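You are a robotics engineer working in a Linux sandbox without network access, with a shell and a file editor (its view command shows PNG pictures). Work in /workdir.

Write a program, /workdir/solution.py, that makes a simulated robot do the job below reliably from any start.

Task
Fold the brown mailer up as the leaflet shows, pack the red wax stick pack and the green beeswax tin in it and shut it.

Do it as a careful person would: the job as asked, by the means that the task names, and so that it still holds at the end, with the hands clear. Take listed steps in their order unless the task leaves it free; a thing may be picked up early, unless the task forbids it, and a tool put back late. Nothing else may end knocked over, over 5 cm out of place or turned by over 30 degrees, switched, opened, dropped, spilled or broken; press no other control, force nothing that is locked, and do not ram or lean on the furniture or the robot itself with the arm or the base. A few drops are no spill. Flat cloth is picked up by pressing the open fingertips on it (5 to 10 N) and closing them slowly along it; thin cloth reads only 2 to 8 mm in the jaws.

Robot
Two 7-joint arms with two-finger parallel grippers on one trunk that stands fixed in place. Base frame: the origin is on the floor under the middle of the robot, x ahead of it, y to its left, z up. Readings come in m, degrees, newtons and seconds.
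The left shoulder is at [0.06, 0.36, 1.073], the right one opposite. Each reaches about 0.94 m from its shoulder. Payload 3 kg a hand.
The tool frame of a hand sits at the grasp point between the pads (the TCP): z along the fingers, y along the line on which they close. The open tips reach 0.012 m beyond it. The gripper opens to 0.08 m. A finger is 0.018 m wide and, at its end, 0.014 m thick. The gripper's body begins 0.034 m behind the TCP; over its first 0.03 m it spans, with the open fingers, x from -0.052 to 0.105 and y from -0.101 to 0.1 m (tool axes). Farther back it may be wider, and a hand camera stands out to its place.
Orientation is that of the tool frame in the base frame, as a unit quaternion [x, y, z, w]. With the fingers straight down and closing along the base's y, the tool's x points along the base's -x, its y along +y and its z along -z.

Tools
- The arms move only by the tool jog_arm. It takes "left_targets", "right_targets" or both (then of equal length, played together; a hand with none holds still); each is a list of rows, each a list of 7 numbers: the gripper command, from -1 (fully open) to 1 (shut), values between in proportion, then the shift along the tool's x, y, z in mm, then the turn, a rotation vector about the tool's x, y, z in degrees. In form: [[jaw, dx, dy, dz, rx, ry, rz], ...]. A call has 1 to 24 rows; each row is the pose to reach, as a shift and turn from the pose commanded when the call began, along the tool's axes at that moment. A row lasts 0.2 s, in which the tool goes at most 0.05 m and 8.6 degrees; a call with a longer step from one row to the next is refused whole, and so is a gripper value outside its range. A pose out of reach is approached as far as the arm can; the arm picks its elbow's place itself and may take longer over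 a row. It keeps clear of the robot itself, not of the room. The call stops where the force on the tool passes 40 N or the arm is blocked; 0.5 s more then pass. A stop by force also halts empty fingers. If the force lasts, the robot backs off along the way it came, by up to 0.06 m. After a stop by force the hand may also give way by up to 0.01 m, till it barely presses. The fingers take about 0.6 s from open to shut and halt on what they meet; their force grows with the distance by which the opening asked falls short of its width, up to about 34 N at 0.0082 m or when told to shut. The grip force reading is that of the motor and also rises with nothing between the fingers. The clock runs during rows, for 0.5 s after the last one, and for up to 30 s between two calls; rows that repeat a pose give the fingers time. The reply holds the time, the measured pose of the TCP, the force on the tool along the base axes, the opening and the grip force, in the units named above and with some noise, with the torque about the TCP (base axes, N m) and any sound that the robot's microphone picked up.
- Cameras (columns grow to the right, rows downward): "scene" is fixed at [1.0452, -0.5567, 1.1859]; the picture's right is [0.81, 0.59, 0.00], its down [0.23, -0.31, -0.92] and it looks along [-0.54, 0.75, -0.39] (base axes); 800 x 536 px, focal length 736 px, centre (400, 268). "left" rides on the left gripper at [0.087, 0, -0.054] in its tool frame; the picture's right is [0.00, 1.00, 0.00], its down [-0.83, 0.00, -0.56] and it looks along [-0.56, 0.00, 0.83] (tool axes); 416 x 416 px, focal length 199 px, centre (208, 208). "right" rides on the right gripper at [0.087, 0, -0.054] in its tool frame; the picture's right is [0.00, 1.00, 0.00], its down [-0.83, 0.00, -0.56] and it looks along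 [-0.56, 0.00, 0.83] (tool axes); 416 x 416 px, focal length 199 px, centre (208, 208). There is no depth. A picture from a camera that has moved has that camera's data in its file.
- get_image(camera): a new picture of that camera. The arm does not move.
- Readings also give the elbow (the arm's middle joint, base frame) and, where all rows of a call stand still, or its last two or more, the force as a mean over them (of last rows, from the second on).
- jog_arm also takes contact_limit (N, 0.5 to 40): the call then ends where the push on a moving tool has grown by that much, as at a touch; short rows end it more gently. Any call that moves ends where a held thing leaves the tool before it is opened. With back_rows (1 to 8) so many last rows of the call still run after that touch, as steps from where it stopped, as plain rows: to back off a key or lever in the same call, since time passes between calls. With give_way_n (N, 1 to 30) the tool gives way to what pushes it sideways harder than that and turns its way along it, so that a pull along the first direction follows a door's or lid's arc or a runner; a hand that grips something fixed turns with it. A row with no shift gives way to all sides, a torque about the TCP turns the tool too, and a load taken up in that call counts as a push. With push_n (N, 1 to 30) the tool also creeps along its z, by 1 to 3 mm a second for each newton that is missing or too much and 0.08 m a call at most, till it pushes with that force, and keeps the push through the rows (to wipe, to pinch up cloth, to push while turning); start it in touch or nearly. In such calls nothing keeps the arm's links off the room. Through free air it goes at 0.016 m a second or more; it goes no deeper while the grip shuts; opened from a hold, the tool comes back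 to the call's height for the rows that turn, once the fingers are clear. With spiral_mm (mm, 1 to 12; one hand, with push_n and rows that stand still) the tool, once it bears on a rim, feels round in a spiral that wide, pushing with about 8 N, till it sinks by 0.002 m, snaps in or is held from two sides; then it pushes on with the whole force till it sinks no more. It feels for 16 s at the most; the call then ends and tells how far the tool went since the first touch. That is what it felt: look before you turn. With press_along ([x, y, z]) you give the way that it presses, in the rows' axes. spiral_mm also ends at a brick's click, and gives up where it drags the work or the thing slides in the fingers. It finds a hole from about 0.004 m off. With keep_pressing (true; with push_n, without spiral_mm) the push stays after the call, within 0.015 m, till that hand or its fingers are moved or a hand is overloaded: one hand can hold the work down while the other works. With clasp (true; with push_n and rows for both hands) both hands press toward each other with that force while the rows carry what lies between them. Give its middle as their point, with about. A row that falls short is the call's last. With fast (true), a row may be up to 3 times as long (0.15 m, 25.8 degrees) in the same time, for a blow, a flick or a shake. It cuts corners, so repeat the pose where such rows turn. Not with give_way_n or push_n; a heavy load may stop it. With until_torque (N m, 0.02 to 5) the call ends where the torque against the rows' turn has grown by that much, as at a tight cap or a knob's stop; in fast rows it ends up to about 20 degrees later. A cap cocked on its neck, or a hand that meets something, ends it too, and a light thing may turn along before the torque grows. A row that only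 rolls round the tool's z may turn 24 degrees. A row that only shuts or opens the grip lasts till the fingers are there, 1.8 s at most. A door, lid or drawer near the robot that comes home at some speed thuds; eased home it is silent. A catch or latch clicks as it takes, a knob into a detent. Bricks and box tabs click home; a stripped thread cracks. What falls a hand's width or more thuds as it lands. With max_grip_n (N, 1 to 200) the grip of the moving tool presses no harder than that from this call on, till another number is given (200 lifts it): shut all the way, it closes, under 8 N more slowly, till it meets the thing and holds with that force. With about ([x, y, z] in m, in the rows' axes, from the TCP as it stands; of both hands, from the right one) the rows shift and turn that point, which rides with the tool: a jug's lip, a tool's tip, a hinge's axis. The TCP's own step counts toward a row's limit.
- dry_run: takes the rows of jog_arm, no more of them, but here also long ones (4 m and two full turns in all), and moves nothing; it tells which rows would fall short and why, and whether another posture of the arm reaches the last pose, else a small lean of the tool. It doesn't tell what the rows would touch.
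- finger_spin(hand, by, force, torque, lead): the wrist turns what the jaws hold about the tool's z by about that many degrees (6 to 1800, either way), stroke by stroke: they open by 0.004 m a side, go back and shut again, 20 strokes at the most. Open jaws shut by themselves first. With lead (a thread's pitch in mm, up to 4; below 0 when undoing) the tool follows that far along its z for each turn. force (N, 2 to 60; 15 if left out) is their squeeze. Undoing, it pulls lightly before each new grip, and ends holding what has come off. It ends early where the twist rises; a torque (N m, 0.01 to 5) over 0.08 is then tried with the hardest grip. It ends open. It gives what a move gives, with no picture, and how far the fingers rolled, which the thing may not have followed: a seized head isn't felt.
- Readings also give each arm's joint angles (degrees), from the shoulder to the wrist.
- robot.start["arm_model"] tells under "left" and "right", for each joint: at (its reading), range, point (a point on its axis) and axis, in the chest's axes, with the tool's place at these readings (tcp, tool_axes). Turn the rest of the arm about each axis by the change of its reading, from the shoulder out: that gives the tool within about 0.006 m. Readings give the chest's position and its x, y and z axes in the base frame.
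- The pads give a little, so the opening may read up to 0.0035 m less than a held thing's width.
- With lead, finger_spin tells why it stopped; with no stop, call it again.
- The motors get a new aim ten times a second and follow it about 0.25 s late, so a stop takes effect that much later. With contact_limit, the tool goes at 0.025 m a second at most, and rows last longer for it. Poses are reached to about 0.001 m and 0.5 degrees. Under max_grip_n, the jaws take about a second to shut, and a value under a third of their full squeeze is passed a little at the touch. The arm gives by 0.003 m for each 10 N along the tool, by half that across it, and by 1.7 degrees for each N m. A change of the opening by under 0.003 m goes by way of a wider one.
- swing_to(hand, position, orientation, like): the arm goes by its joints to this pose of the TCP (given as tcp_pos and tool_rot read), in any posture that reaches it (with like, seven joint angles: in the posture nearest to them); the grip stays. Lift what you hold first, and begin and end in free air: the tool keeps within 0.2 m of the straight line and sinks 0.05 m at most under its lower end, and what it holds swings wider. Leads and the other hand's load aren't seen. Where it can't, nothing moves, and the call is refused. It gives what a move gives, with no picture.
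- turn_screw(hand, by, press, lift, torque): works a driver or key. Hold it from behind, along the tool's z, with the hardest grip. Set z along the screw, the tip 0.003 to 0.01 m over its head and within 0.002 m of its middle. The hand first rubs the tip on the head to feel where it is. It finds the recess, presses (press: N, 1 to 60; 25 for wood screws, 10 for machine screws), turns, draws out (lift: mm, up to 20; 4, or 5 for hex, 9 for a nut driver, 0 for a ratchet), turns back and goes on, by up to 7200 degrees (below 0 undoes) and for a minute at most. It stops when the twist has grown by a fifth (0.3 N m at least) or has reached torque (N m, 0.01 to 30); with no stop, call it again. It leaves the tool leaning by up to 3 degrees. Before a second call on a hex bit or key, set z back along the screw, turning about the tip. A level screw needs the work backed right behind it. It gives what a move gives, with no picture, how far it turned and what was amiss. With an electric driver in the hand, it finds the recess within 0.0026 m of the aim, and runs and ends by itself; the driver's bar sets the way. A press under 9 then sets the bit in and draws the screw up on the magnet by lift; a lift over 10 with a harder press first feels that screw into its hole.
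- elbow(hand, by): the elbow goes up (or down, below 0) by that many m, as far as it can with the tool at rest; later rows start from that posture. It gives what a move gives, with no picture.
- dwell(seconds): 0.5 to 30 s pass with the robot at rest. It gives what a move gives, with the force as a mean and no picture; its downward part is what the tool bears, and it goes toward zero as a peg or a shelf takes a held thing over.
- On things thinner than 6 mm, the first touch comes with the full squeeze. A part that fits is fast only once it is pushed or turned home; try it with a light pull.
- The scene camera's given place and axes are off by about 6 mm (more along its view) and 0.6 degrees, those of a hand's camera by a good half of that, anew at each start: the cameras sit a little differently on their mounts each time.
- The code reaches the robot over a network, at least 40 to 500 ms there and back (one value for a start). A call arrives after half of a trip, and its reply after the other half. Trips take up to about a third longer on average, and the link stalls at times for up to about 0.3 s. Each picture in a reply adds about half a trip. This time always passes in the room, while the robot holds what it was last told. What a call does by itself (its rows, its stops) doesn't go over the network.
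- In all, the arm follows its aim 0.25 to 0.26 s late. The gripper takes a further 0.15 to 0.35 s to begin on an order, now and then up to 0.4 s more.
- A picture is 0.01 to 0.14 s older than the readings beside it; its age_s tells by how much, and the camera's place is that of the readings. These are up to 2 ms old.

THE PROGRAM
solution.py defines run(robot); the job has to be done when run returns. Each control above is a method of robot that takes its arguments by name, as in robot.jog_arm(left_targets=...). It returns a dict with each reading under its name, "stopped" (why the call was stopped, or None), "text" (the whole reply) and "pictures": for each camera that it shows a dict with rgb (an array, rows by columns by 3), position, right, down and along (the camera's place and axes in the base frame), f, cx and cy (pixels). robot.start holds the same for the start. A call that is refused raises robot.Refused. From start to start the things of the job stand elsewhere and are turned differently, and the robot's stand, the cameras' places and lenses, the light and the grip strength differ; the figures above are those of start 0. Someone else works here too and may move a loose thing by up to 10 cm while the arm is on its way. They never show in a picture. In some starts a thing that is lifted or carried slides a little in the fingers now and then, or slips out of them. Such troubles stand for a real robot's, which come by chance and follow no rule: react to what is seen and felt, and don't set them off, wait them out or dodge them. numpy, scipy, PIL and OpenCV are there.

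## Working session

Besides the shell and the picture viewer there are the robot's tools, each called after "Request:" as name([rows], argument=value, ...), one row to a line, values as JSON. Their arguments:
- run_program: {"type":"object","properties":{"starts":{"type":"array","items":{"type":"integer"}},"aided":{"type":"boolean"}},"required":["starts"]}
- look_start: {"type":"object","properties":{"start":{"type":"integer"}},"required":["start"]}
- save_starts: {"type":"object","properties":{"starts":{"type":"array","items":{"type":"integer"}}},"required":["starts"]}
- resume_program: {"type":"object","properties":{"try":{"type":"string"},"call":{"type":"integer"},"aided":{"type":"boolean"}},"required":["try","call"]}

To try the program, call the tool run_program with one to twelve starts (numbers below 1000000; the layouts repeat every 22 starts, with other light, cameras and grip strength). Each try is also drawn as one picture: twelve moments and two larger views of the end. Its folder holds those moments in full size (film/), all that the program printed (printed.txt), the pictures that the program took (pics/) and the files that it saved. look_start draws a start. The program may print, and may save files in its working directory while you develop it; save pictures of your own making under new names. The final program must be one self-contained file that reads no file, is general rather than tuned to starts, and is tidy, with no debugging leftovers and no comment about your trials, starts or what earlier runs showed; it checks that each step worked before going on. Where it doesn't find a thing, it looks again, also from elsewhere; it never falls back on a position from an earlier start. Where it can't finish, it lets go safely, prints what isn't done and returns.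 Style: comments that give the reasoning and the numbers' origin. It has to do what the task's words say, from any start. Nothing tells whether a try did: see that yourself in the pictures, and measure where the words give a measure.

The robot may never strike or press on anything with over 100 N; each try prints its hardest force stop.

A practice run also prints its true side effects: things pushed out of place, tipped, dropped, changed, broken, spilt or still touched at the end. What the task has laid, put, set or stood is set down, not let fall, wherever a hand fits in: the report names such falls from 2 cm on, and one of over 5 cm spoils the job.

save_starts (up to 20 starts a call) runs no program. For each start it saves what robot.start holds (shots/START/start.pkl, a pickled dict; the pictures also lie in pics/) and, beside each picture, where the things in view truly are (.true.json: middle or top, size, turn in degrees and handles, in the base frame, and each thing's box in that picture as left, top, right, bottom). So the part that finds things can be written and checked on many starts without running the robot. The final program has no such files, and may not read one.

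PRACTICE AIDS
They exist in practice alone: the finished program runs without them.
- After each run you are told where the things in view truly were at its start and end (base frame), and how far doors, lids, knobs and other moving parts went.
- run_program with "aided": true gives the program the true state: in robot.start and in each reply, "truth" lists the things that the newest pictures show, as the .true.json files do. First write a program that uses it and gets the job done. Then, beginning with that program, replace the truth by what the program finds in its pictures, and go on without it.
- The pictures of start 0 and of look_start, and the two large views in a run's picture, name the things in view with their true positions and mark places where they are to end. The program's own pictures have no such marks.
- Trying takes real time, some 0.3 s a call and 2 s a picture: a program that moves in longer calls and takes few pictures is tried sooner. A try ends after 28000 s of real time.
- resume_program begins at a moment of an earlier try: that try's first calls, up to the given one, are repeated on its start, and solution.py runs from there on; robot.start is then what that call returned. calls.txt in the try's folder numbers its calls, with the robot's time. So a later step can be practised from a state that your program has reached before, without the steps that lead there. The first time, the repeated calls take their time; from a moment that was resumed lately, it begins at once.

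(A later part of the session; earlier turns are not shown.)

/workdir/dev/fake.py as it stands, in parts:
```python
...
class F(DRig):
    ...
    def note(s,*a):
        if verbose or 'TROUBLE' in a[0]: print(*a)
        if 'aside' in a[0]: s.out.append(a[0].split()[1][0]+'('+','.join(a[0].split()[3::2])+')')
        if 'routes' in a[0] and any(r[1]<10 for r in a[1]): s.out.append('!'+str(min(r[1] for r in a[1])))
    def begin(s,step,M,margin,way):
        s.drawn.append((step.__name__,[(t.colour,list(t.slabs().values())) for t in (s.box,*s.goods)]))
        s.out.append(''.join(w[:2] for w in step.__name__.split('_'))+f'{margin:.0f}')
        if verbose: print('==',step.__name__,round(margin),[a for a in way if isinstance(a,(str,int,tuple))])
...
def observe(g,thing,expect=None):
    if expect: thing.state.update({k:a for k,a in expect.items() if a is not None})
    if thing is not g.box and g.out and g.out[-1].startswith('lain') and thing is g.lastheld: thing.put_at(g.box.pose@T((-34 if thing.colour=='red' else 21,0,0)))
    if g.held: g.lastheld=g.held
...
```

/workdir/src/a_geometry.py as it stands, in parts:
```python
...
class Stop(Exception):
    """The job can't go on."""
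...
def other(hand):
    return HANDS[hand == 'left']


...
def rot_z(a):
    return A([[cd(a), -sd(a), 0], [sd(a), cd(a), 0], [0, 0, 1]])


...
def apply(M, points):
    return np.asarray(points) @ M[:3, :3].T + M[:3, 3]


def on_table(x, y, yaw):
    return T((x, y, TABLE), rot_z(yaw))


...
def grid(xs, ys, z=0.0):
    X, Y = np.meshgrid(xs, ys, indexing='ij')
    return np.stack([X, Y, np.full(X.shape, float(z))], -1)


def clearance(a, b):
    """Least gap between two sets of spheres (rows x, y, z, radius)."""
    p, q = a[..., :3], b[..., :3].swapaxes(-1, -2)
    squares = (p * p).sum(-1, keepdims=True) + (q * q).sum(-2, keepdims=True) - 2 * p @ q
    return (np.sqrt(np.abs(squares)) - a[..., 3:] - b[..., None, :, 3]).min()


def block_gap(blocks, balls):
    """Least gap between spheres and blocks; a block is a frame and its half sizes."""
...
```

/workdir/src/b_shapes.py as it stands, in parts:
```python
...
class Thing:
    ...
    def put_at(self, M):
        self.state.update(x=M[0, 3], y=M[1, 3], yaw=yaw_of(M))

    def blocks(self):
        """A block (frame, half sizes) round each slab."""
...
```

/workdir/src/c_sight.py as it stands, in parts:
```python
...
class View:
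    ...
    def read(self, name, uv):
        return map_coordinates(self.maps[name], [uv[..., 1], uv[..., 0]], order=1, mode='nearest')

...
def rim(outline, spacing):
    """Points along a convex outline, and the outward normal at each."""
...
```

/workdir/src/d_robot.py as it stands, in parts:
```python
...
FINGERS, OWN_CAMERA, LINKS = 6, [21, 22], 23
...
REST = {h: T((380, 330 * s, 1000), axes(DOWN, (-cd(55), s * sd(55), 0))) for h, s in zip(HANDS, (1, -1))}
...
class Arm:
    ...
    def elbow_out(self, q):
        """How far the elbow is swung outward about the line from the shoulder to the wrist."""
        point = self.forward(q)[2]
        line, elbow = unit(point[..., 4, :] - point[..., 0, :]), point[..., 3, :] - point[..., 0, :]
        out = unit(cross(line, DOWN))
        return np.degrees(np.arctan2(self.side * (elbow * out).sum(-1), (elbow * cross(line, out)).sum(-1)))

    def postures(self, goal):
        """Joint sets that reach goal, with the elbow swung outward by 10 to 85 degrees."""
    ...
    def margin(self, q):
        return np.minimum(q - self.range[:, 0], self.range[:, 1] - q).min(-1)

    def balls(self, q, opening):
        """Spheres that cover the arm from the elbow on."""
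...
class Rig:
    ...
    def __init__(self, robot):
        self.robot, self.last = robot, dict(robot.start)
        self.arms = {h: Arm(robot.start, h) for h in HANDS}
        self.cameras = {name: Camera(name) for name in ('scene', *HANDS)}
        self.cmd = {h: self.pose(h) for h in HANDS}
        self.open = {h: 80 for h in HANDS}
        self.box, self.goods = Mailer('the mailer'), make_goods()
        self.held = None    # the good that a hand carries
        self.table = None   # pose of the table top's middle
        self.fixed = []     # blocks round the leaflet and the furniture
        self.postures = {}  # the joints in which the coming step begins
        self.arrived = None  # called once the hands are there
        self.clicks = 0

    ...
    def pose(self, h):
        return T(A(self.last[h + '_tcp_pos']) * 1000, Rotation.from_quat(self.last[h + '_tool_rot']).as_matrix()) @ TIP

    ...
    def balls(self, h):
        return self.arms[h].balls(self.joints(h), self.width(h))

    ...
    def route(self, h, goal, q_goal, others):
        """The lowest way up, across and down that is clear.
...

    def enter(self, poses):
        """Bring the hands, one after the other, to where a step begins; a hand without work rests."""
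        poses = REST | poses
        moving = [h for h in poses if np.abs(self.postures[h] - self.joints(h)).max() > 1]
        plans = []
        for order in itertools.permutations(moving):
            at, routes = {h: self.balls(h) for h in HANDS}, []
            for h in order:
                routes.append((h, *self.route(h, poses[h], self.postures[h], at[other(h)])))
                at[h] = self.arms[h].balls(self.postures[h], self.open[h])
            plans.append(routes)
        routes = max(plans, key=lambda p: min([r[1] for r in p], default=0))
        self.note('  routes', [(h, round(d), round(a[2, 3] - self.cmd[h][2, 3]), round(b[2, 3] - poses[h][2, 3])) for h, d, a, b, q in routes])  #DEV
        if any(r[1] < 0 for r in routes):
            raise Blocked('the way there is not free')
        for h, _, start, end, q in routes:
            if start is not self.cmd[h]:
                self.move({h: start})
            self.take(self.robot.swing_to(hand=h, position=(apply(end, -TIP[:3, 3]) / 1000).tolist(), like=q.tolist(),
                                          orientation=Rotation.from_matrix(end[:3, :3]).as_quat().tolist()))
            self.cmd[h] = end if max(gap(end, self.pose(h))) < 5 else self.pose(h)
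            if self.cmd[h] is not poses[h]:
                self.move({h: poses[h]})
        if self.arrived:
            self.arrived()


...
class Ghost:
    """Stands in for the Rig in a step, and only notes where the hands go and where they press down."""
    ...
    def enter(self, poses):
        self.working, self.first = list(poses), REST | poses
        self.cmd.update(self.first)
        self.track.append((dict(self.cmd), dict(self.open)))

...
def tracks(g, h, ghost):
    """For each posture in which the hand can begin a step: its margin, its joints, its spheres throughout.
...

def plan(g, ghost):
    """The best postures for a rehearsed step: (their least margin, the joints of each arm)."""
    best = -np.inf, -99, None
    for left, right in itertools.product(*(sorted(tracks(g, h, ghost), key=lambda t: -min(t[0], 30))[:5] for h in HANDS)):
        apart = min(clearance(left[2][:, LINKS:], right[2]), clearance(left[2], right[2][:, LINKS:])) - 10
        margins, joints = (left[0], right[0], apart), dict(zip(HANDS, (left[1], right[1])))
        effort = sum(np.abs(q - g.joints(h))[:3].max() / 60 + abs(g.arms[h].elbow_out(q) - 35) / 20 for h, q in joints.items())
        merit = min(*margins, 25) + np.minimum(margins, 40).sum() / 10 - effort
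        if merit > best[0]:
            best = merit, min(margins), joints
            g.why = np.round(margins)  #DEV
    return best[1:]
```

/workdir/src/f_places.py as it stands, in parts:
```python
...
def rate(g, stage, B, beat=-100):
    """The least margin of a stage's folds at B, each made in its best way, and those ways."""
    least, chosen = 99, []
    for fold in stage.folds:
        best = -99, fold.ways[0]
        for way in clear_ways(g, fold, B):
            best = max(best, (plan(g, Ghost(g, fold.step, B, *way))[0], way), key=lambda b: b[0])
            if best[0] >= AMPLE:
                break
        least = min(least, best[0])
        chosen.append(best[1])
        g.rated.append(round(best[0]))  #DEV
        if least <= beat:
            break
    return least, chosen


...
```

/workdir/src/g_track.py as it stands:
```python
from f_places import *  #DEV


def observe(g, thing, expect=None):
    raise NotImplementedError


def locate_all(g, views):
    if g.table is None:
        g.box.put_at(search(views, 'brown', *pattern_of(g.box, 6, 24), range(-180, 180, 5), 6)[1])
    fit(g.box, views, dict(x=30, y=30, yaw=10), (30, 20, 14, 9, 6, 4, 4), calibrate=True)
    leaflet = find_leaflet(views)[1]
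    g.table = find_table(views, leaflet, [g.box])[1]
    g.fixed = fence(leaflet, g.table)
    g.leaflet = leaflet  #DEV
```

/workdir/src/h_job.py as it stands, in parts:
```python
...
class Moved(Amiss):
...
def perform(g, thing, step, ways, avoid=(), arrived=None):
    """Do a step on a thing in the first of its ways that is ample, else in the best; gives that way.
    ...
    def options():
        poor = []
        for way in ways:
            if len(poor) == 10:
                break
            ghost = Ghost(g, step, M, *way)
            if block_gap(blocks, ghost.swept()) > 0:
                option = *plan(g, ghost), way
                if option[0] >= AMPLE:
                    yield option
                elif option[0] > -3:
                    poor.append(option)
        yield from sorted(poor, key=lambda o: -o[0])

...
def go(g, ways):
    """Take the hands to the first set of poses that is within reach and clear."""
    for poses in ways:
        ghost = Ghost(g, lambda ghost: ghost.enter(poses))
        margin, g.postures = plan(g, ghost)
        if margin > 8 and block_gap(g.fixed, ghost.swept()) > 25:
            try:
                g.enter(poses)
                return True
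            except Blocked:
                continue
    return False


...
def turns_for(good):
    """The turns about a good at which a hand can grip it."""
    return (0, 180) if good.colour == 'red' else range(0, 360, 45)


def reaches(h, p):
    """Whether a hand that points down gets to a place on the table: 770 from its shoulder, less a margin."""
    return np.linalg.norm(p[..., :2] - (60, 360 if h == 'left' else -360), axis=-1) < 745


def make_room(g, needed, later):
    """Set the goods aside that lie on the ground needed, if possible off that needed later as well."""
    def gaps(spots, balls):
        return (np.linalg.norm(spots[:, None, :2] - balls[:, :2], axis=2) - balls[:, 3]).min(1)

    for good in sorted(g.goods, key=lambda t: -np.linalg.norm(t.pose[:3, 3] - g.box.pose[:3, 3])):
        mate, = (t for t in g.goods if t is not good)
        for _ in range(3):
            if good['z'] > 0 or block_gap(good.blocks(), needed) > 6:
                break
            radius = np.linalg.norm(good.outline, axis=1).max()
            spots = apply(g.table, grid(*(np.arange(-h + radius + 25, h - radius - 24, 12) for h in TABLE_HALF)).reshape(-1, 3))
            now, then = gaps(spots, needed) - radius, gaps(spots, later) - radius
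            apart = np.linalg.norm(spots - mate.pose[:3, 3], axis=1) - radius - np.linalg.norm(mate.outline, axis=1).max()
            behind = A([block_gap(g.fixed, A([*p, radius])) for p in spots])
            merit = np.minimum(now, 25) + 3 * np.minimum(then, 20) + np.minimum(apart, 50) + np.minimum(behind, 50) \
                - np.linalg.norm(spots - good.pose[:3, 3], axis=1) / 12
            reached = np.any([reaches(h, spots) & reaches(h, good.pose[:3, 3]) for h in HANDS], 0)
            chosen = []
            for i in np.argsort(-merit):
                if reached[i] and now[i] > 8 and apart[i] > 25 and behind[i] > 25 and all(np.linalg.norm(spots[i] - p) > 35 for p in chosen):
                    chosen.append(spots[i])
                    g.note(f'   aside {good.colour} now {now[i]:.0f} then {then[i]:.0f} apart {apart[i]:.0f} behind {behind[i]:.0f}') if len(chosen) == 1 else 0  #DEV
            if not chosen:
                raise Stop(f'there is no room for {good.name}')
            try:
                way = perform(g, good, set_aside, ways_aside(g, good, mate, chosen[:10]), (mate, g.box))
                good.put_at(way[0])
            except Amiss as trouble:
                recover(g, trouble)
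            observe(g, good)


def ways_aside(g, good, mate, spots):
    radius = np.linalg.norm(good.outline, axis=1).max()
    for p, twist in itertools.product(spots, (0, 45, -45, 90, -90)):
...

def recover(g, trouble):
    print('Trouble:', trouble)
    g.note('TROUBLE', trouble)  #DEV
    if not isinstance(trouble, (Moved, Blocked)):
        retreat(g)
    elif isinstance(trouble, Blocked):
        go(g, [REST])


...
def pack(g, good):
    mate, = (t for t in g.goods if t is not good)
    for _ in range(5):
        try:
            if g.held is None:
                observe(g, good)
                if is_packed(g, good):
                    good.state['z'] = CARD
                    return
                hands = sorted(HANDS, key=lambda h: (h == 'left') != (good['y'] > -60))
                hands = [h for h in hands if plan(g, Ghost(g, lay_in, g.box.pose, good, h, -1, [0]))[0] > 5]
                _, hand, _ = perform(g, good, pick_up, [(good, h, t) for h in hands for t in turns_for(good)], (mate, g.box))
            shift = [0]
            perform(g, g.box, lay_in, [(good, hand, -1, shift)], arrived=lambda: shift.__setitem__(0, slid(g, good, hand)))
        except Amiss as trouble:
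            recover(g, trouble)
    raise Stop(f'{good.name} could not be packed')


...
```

```bash
cd /workdir/src; python3 - <<'E'
s=open('d_robot.py').read()
a=s.index('def plan(g, ghost):')
s=s[:a]+'''def plans(g, ghost):
    """Postures for a rehearsed step, best first: (their least margin, the joints of each arm)."""
    found = []
    for left, right in itertools.product(*(sorted(tracks(g, h, ghost), key=lambda t: -min(t[0], 30))[:6] for h in HANDS)):
        apart = min(clearance(left[2][:, LINKS:], right[2]), clearance(left[2], right[2][:, LINKS:])) - 10
        margins, joints = (left[0], right[0], apart), dict(zip(HANDS, (left[1], right[1])))
        effort = sum(np.abs(q - g.joints(h))[:3].max() / 40 + abs(g.arms[h].elbow_out(q) - 35) / 20 for h, q in joints.items())
        found.append((min(*margins, 22) + np.minimum(margins, 40).sum() / 10 - effort, min(margins), joints))
    return [f[1:] for f in sorted(found, key=lambda f: -f[0])] or [(-99, None)]


def margin_of(g, step, *args):
    return plans(g, Ghost(g, step, *args))[0][0]
'''
a=s.index("    def enter(self, poses):\n        \"\"\"Bring"); b=s.index("        self.note('  routes'")
s=s[:a]+'''    def enter(self, poses):
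        """Bring the hands, one after the other, to where a step begins; a hand without work rests."""
        poses, known = REST | poses, {}

        def routes_to(joints, order):
            at = {h: self.joints(h) for h in HANDS}
            for h in order:
                if np.abs(joints[h] - at[h]).max() > 1:
                    key = h, *joints[h], *at[other(h)]
                    if key not in known:
                        others = self.arms[other(h)].balls(at[other(h)], self.open[other(h)])
                        known[key] = self.route(h, poses[h], joints[h], others)
                    at[h] = joints[h]
                    yield h, *known[key]

        best, routes = -np.inf, []
        for joints, order in itertools.product(self.postures[:12], (HANDS, HANDS[::-1])):
            way = list(routes_to(joints, order))
            least = min([r[1] for r in way], default=99)
            if least > best + 3:
                best, routes = least, way
            if best > 20:
                break
'''+s[b:]
s=s.replace("        if any(r[1] < 0 for r in routes):","        if best < 0:")
s=s.replace("self.postures = {}  # the joints in which the coming step begins","self.postures = []  # the joints in which the coming step may begin, best first")
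open('d_robot.py','w').write(s)
s=open('f_places.py').read()
s=s.replace("(plan(g, Ghost(g, fold.step, B, *way))[0], way)","(margin_of(g, fold.step, B, *way), way)")
open('f_places.py','w').write(s)
s=open('h_job.py').read()
s=s.replace("                option = *plan(g, ghost), way\n","                found = plans(g, ghost)\n                option = found[0][0], [joints for margin, joints in found if margin > min(found[0][0] - 5, 8)], way\n")
s=s.replace("""        margin, g.postures = plan(g, ghost)
        if margin > 8 and""","""        g.postures = [joints for margin, joints in plans(g, ghost) if margin > 8]
        if g.postures and""")
s=s.replace("plan(g, Ghost(g, lay_in, g.box.pose, good, h, -1, [0]))[0] > 5","margin_of(g, lay_in, g.box.pose, good, h, -1, [0]) > 5")
a=s.index('def reaches('); b=s.index('def recover(')
s=s[:a]+'''def reaches(h, p):
    """Whether a hand that points down gets to a place on the table: 775 from its shoulder, less a margin."""
    return np.linalg.norm(p[..., :2] - (60, 360 if h == 'left' else -360), axis=-1) < 755


def rim_of(good):
    points = np.vstack([rim(good.outline, 25)[0], good.outline])
    return np.c_[points, np.zeros(len(points))]


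def gaps_to(balls):
    """A function that tells how far points on the table are from the spheres, seen from above."""
    plan = np.ones((600, 600), np.uint8)  # 3 mm cells, from x = -300 and y = -900 on
    for x, y, _, r in balls:
        cv2.circle(plan, (round(y / 3) + 300, round(x / 3) + 100), round(r / 3), 0, -1)
    field = 3 * cv2.distanceTransform(plan, cv2.DIST_L2, 5)
    return lambda p: map_coordinates(field, (p[..., 0] / 3 + 100, p[..., 1] / 3 + 300), order=1, mode='nearest')


def ways_aside(g, good, mate, needed, later):
    """Ways to carry a good to places off the ground needed now, those that stay free longest first."""
    yaws = good['yaw'] + np.arange(-90, 90, 15) if good.colour == 'red' else good['yaw'] + A([0, 45, -45])
    spots = apply(g.table, grid(*(np.arange(-h, h, 8) for h in TABLE_HALF)).reshape(-1, 3))
    spots = spots[np.any([reaches(h, spots) & reaches(h, good.pose[:3, 3]) for h in HANDS], 0)]
    rims = spots[:, None, None] + A([rim_of(good) @ rot_z(yaw).T for yaw in yaws])
    edge = (TABLE_HALF - np.abs(apply(inv(g.table), rims)[..., :2])).min((2, 3))
    beside = gaps_to(np.c_[apply(mate.pose, rim_of(mate)), np.full(len(rim_of(mate)), 15)])
    now, then, apart = (gaps(rims).min(2) for gaps in (needed, later, beside))
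    behind = A([block_gap(g.fixed, A([*p, 45])) for p in up(np.eye(4), 40)[:3, 3] + spots])[:, None]
    merit = np.minimum(now, 20) + 4 * np.minimum(then, 12) + np.minimum(apart, 25) + 1.5 * np.minimum(edge, 30) \\
        + np.minimum(behind, 40) / 2 - np.linalg.norm(spots - good.pose[:3, 3], axis=1)[:, None] / 15 - np.abs(yaws - good['yaw']) / 20
    merit[(now < 8) | (apart < 3) | (edge < 12) | (behind < 5)] = -np.inf
    for _ in range(25):
        i, j = np.unravel_index(merit.argmax(), merit.shape)
        if merit[i, j] == -np.inf:
            break
        g.aside = f'   aside {good.colour} now {now[i, j]:.0f} then {then[i, j]:.0f} apart {apart[i, j]:.0f} edge {edge[i, j]:.0f}'  #DEV
        merit[np.ix_(np.linalg.norm(spots - spots[i], axis=1) < 30, np.abs(yaws - yaws[j]) < 25)] = -np.inf
        path = np.c_[np.linspace(good.pose[:3, 3], spots[i], 20), np.full(20, np.linalg.norm(good.outline, axis=1).max())]
        height = 12 if block_gap(mate.blocks(), path) > 3 else 26
        if g.box['front'] > 10 and block_gap(g.box.blocks()[1:], path + (0, 0, 60, 0)) < 5:
            height = 75
        for h, turn in itertools.product(HANDS if spots[i, 1] > 0 else HANDS[::-1], turns_for(good)):
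            if reaches(h, spots[i]) and reaches(h, good.pose[:3, 3]):
                yield on_table(*spots[i, :2], yaws[j]), good, h, turn, height


def make_room(g, needed, later):
    """Set aside the goods that lie on the ground needed."""
    needed, later = gaps_to(needed), gaps_to(later)
    for attempt in range(7):
        in_way = [t for t in g.goods if t['z'] == 0 and needed(apply(t.pose, rim_of(t))).min() < 4]
        if not in_way:
            return
        good = in_way[attempt % len(in_way)]
        mate, = (t for t in g.goods if t is not good)
        try:
            good.put_at(perform(g, good, set_aside, ways_aside(g, good, mate, needed, later), (mate, g.box))[0])
            g.note(g.aside)  #DEV
        except Amiss as trouble:
            recover(g, trouble)
        observe(g, good)
    raise Stop('there is no room to set the goods aside')


'''+s[b:]
open('h_job.py','w').write(s)
E
cd ../dev; cat > F <<'E'
#!/bin/bash
cd /workdir/dev; export OMP_NUM_THREADS=1 OPENBLAS_NUM_THREADS=1
echo $@ | tr ' ' '\n' | timeout 570 xargs -P2 -I{} sh -c 'python3 fake.py q {} 2>&1 | grep -v "^Trouble" | uniq | tail -4' | sed -E 's/ piup2. lain2.//g; s/ [a-z]+(2[0-9]|[3-5][0-9])\b//g; s/ 1 1//; s/short 0//' | cut -c1-300
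E
chmod +x F; sed -i "s/        s.out.append(''.join(w\[:2\] for w in step.__name__.split('_'))+f'{margin:.0f}')/        s.out.append(''.join(w[:2] for w in step.__name__.split('_'))+f'{margin:.0f}'+('*' if step.__name__[:2] in('dr','sl') else ''))/" fake.py; ./F 0 8 1 12 17 21 20 2 4 7 9 19
```

```text
8 r(21,21,117,31) seas17 g(108,108,28,29)** foea16 piup17  28s
0 r(38,17,144,38) g(15,15,25,117)** sqwa16*  31s
  File "/workdir/src/h_job.py", line 170, in ways_aside
    i, j = np.unravel_index(merit.argmax(), merit.shape)
                            ~~~~~~~~~~~~^^
ValueError: attempt to get argmax of an empty sequence
TROUBLE the wax stick pack is out of reach
17 g(15,15,510,23) Stop('there is no room to set the goods aside')  17s
TROUBLE the mailer is out of reach
12 r(21,21,262,29)** !-41 fowi16  34s
TROUBLE the beeswax tin is out of reach
20 Stop('there is no room to set the goods aside')  125s
2 g(45,12,476,15)** foea15*  35s
4 r(78,66,27,33) g(19,19,28,149)* raba14* foea19  30s
TROUBLE the mailer is out of reach
21 r(25,25,407,111) g(21,21,361,29) Stop('the front wall would not fold')  199s
9 r(21,13,118,68) g(22,14,25,119)** foea15  26s
7 r(35,16,130,31) seas16 g(19,19,25,125)** foea19 foea11*  46s
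19 g(19,12,327,111) r(23,23,359,31)**  27s
```

```bash
cd /workdir; ls; wc -l src/*.py dev/main.py dev/fake.py
```

```text
__pycache__
dev
pics
runs
shots
solution.py
src
start0
  138 src/a_geometry.py
   90 src/b_shapes.py
  251 src/c_sight.py
  412 src/d_robot.py
  553 src/e_steps.py
  137 src/f_places.py
   15 src/g_track.py
  291 src/h_job.py
   94 dev/main.py
   51 dev/fake.py
 2032 total
```

```bash
cd /workdir; cat src/a_geometry.py src/b_shapes.py
```

```text
"""Folds the brown mailer, packs the wax sticks and the beeswax in it and shuts it.

Lengths are in mm, angles in degrees, forces in N. A hand's pose is that of the middle of its
fingertips' end. The mailer's frame B lies on the table under the middle of its base, with X to the
right and Y toward the lid; m = -1 stands for its left side and m = +1 for its right.

The card springs back by about 40 % of a bend, so every crease is bent well past the angle at which
it is to rest. The blank slides at under 1 N, so one hand holds it down while the other folds.
"""
import functools
import itertools
import re

import cv2
import numpy as np
from scipy.ndimage import map_coordinates
from scipy.spatial.transform import Rotation

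A = np.array
HANDS = ('left', 'right')
TABLE = 740.0  # height of the table top in the base frame
CARD = 3.0     # thickness of the card; its creases turn about its middle


class Stop(Exception):
    """The job can't go on."""


class Amiss(Exception):
    """A step didn't go as planned; after a look it may be tried again."""


# ---------------------------------------------------------------------------------------------
# Geometry
# ---------------------------------------------------------------------------------------------

def sd(a):
    return np.sin(np.radians(a))


def cd(a):
    return np.cos(np.radians(a))


def wrap(a, period=360):
    return (a + period / 2) % period - period / 2


def other(hand):
    return HANDS[hand == 'left']


def unit(v):
    return v / np.sqrt((v * v).sum(-1, keepdims=True))


def cross(a, b):
    return a[..., [1, 2, 0]] * b[..., [2, 0, 1]] - a[..., [2, 0, 1]] * b[..., [1, 2, 0]]


def T(p=(0, 0, 0), R=None):
    M = np.eye(4)
    M[:3, 3] = p
    if R is not None:
        M[:3, :3] = R
    return M


def rot_x(a):
    return A([[1, 0, 0], [0, cd(a), -sd(a)], [0, sd(a), cd(a)]])


def rot_z(a):
    return A([[cd(a), -sd(a), 0], [sd(a), cd(a), 0], [0, 0, 1]])


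def axes(z, x):
    """The rotation with this z axis whose x axis is nearest to x."""
    z = unit(A(z, float))
    x = unit(A(x, float) - z * (z @ x))
    return np.column_stack([x, cross(z, x), z])


def inv(M):
    return T(-M[:3, :3].T @ M[:3, 3], M[:3, :3].T)


def apply(M, points):
    return np.asarray(points) @ M[:3, :3].T + M[:3, 3]


def on_table(x, y, yaw):
    return T((x, y, TABLE), rot_z(yaw))


def yaw_of(M):
    return np.degrees(np.arctan2(M[1, 0], M[0, 0]))


def up(M, z):
    return T((0, 0, z)) @ M


def lerp(a, b, t):
    turn = Rotation.from_matrix(a[:3, :3].T @ b[:3, :3]).as_rotvec()
    return T(a[:3, 3] * (1 - t) + b[:3, 3] * t, a[:3, :3] @ Rotation.from_rotvec(t * turn).as_matrix())


def gap(a, b):
    """Distance and angle between two poses."""
    cos = np.clip((np.sum(a[:3, :3] * b[:3, :3]) - 1) / 2, -1, 1)
    return np.linalg.norm(a[:3, 3] - b[:3, 3]), np.degrees(np.arccos(cos))


def grid(xs, ys, z=0.0):
    X, Y = np.meshgrid(xs, ys, indexing='ij')
    return np.stack([X, Y, np.full(X.shape, float(z))], -1)


def clearance(a, b):
    """Least gap between two sets of spheres (rows x, y, z, radius)."""
    p, q = a[..., :3], b[..., :3].swapaxes(-1, -2)
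    squares = (p * p).sum(-1, keepdims=True) + (q * q).sum(-2, keepdims=True) - 2 * p @ q
    return (np.sqrt(np.abs(squares)) - a[..., 3:] - b[..., None, :, 3]).min()


def block_gap(blocks, balls):
    """Least gap between spheres and blocks; a block is a frame and its half sizes."""
    if not blocks:
        return np.inf
    F, half = map(A, zip(*blocks))
    balls = balls.reshape(-1, 4)
    p = np.abs((balls[:, :3] - F[:, None, :3, 3]) @ F[:, :3, :3]) - half[:, None]
    return (np.linalg.norm(np.maximum(p, 0), axis=-1) + np.minimum(p.max(-1), 0) - balls[:, 3]).min()


def carried(M, balls):
    return np.concatenate([apply(M, balls[..., :3]), balls[..., 3:]], -1)
from a_geometry import *  #DEV


# ---------------------------------------------------------------------------------------------
# Shapes of the things, as measured in pictures of them
# ---------------------------------------------------------------------------------------------

def rectangle(half_width, length, far_half_width=None):
    far = far_half_width or half_width
    return [(-half_width, 0), (half_width, 0), (far, length), (-far, length)]


TABLE_HALF = A([305, 285])
LEAFLET_SLOPE = 73
EAR = [(3.5, 0), (59, 0), (59, 22), (43.5, 47), (3.5, 47)]  # (along its crease, out from it)
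WING = [(3, 0), (93, 0), (78, 38), (63, 51), (53, 51), (32, 43), (10, 28)]
TUCK = [(-71.5, 0), (71.5, 0), (71.5, 32), (65, 47.5), (49.5, 54), (-49.5, 54), (-65, 47.5), (-71.5, 32)]


class Thing:
    """A thing made of convex slabs, placed by the numbers in `state` (missing ones are 0)."""

    def __init__(self, name, x=0.0, y=0.0, yaw=0.0):
        self.name = name
        self.state = dict(x=x, y=y, yaw=yaw)

    def __getitem__(self, key):
        return self.state.get(key, 0.0)

    @property
    def pose(self):
        return on_table(self['x'], self['y'], self['yaw'])

    def put_at(self, M):
        self.state.update(x=M[0, 3], y=M[1, 3], yaw=yaw_of(M))

    def blocks(self):
        """A block (frame, half sizes) round each slab."""
        out = []
        for F, outline, thickness in self.slabs().values():
            lo, hi = np.min(outline, 0), np.max(outline, 0)
            out.append((F @ T((*(lo + hi) / 2, 0)), A([*(hi - lo) / 2, thickness / 2])))
        return out


class Mailer(Thing):
    colour = 'brown'

    def slabs(self):
        """Each panel's frame lies on its crease, y across the panel and z toward its inner face."""
        out = {}

        def panel(name, parent, at, direction, outline):
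            F = parent @ T((*at, 0), rot_z(direction) @ rot_x(self[name]))
            out[name] = F, outline, CARD
            return F

        # `tilt` raises the base about the back crease, as when the blank rests on its back wall.
        base = self.pose @ T((0, 51.5, CARD / 2), rot_x(-self['tilt'])) @ T((0, -51.5, 0))
        out['base'] = base @ T((0, -51.5, 0)), rectangle(88.3, 103), CARD
        front = panel('front', base, (0, -51.5), 180, rectangle(85, 60))
        back = panel('back', base @ T((0, 51.5, 0), rot_x(self['tilt'])), (0, 0), 0, rectangle(85, 60.8))
        lid = panel('lid', back, (0, 60.8), 0, rectangle(77, 99.7))
        panel('tuck', lid, (0, 99.7), 0, TUCK)
        for m in (-1, 1):
            for end, wall in ((-1, front), (1, back)):
                s = m * end
                panel(('ear', m, end), wall, (85 * s, 0), -90 * s, [(-s * a, b) for a, b in EAR])
            panel(('wing', m), lid, (77 * m, 0), -90 * m, [(-m * a, b) for a, b in WING])
            outer = panel(('outer', m), base, (88.3 * m, 0), -90 * m, rectangle(53, 61.1))
            top = panel(('top', m), outer, (0, 61.1), 0, rectangle(50, 6.7))
            panel(('inner', m), top, (0, 6.7), 0, rectangle(48, 58, 45.5))
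        return out


class Good(Thing):
    """A flat item; `z` is the height of its underside over the table."""

    def __init__(self, name, colour, outline, height, width):
        super().__init__(name)
        self.colour, self.outline, self.height, self.width = colour, outline, height, width

    def slabs(self):
        return {'body': (up(self.pose, self['z'] + self.height / 2), self.outline, self.height)}


def make_goods():
    circle = [(27.2 * cd(a), 27.2 * sd(a)) for a in range(0, 360, 20)]
    return (Good('the wax stick pack', 'red', [(-45, -22), (45, -22), (45, 22), (-45, 22)], 17, 44),
            Good('the beeswax tin', 'green', circle, 18, 54))
```

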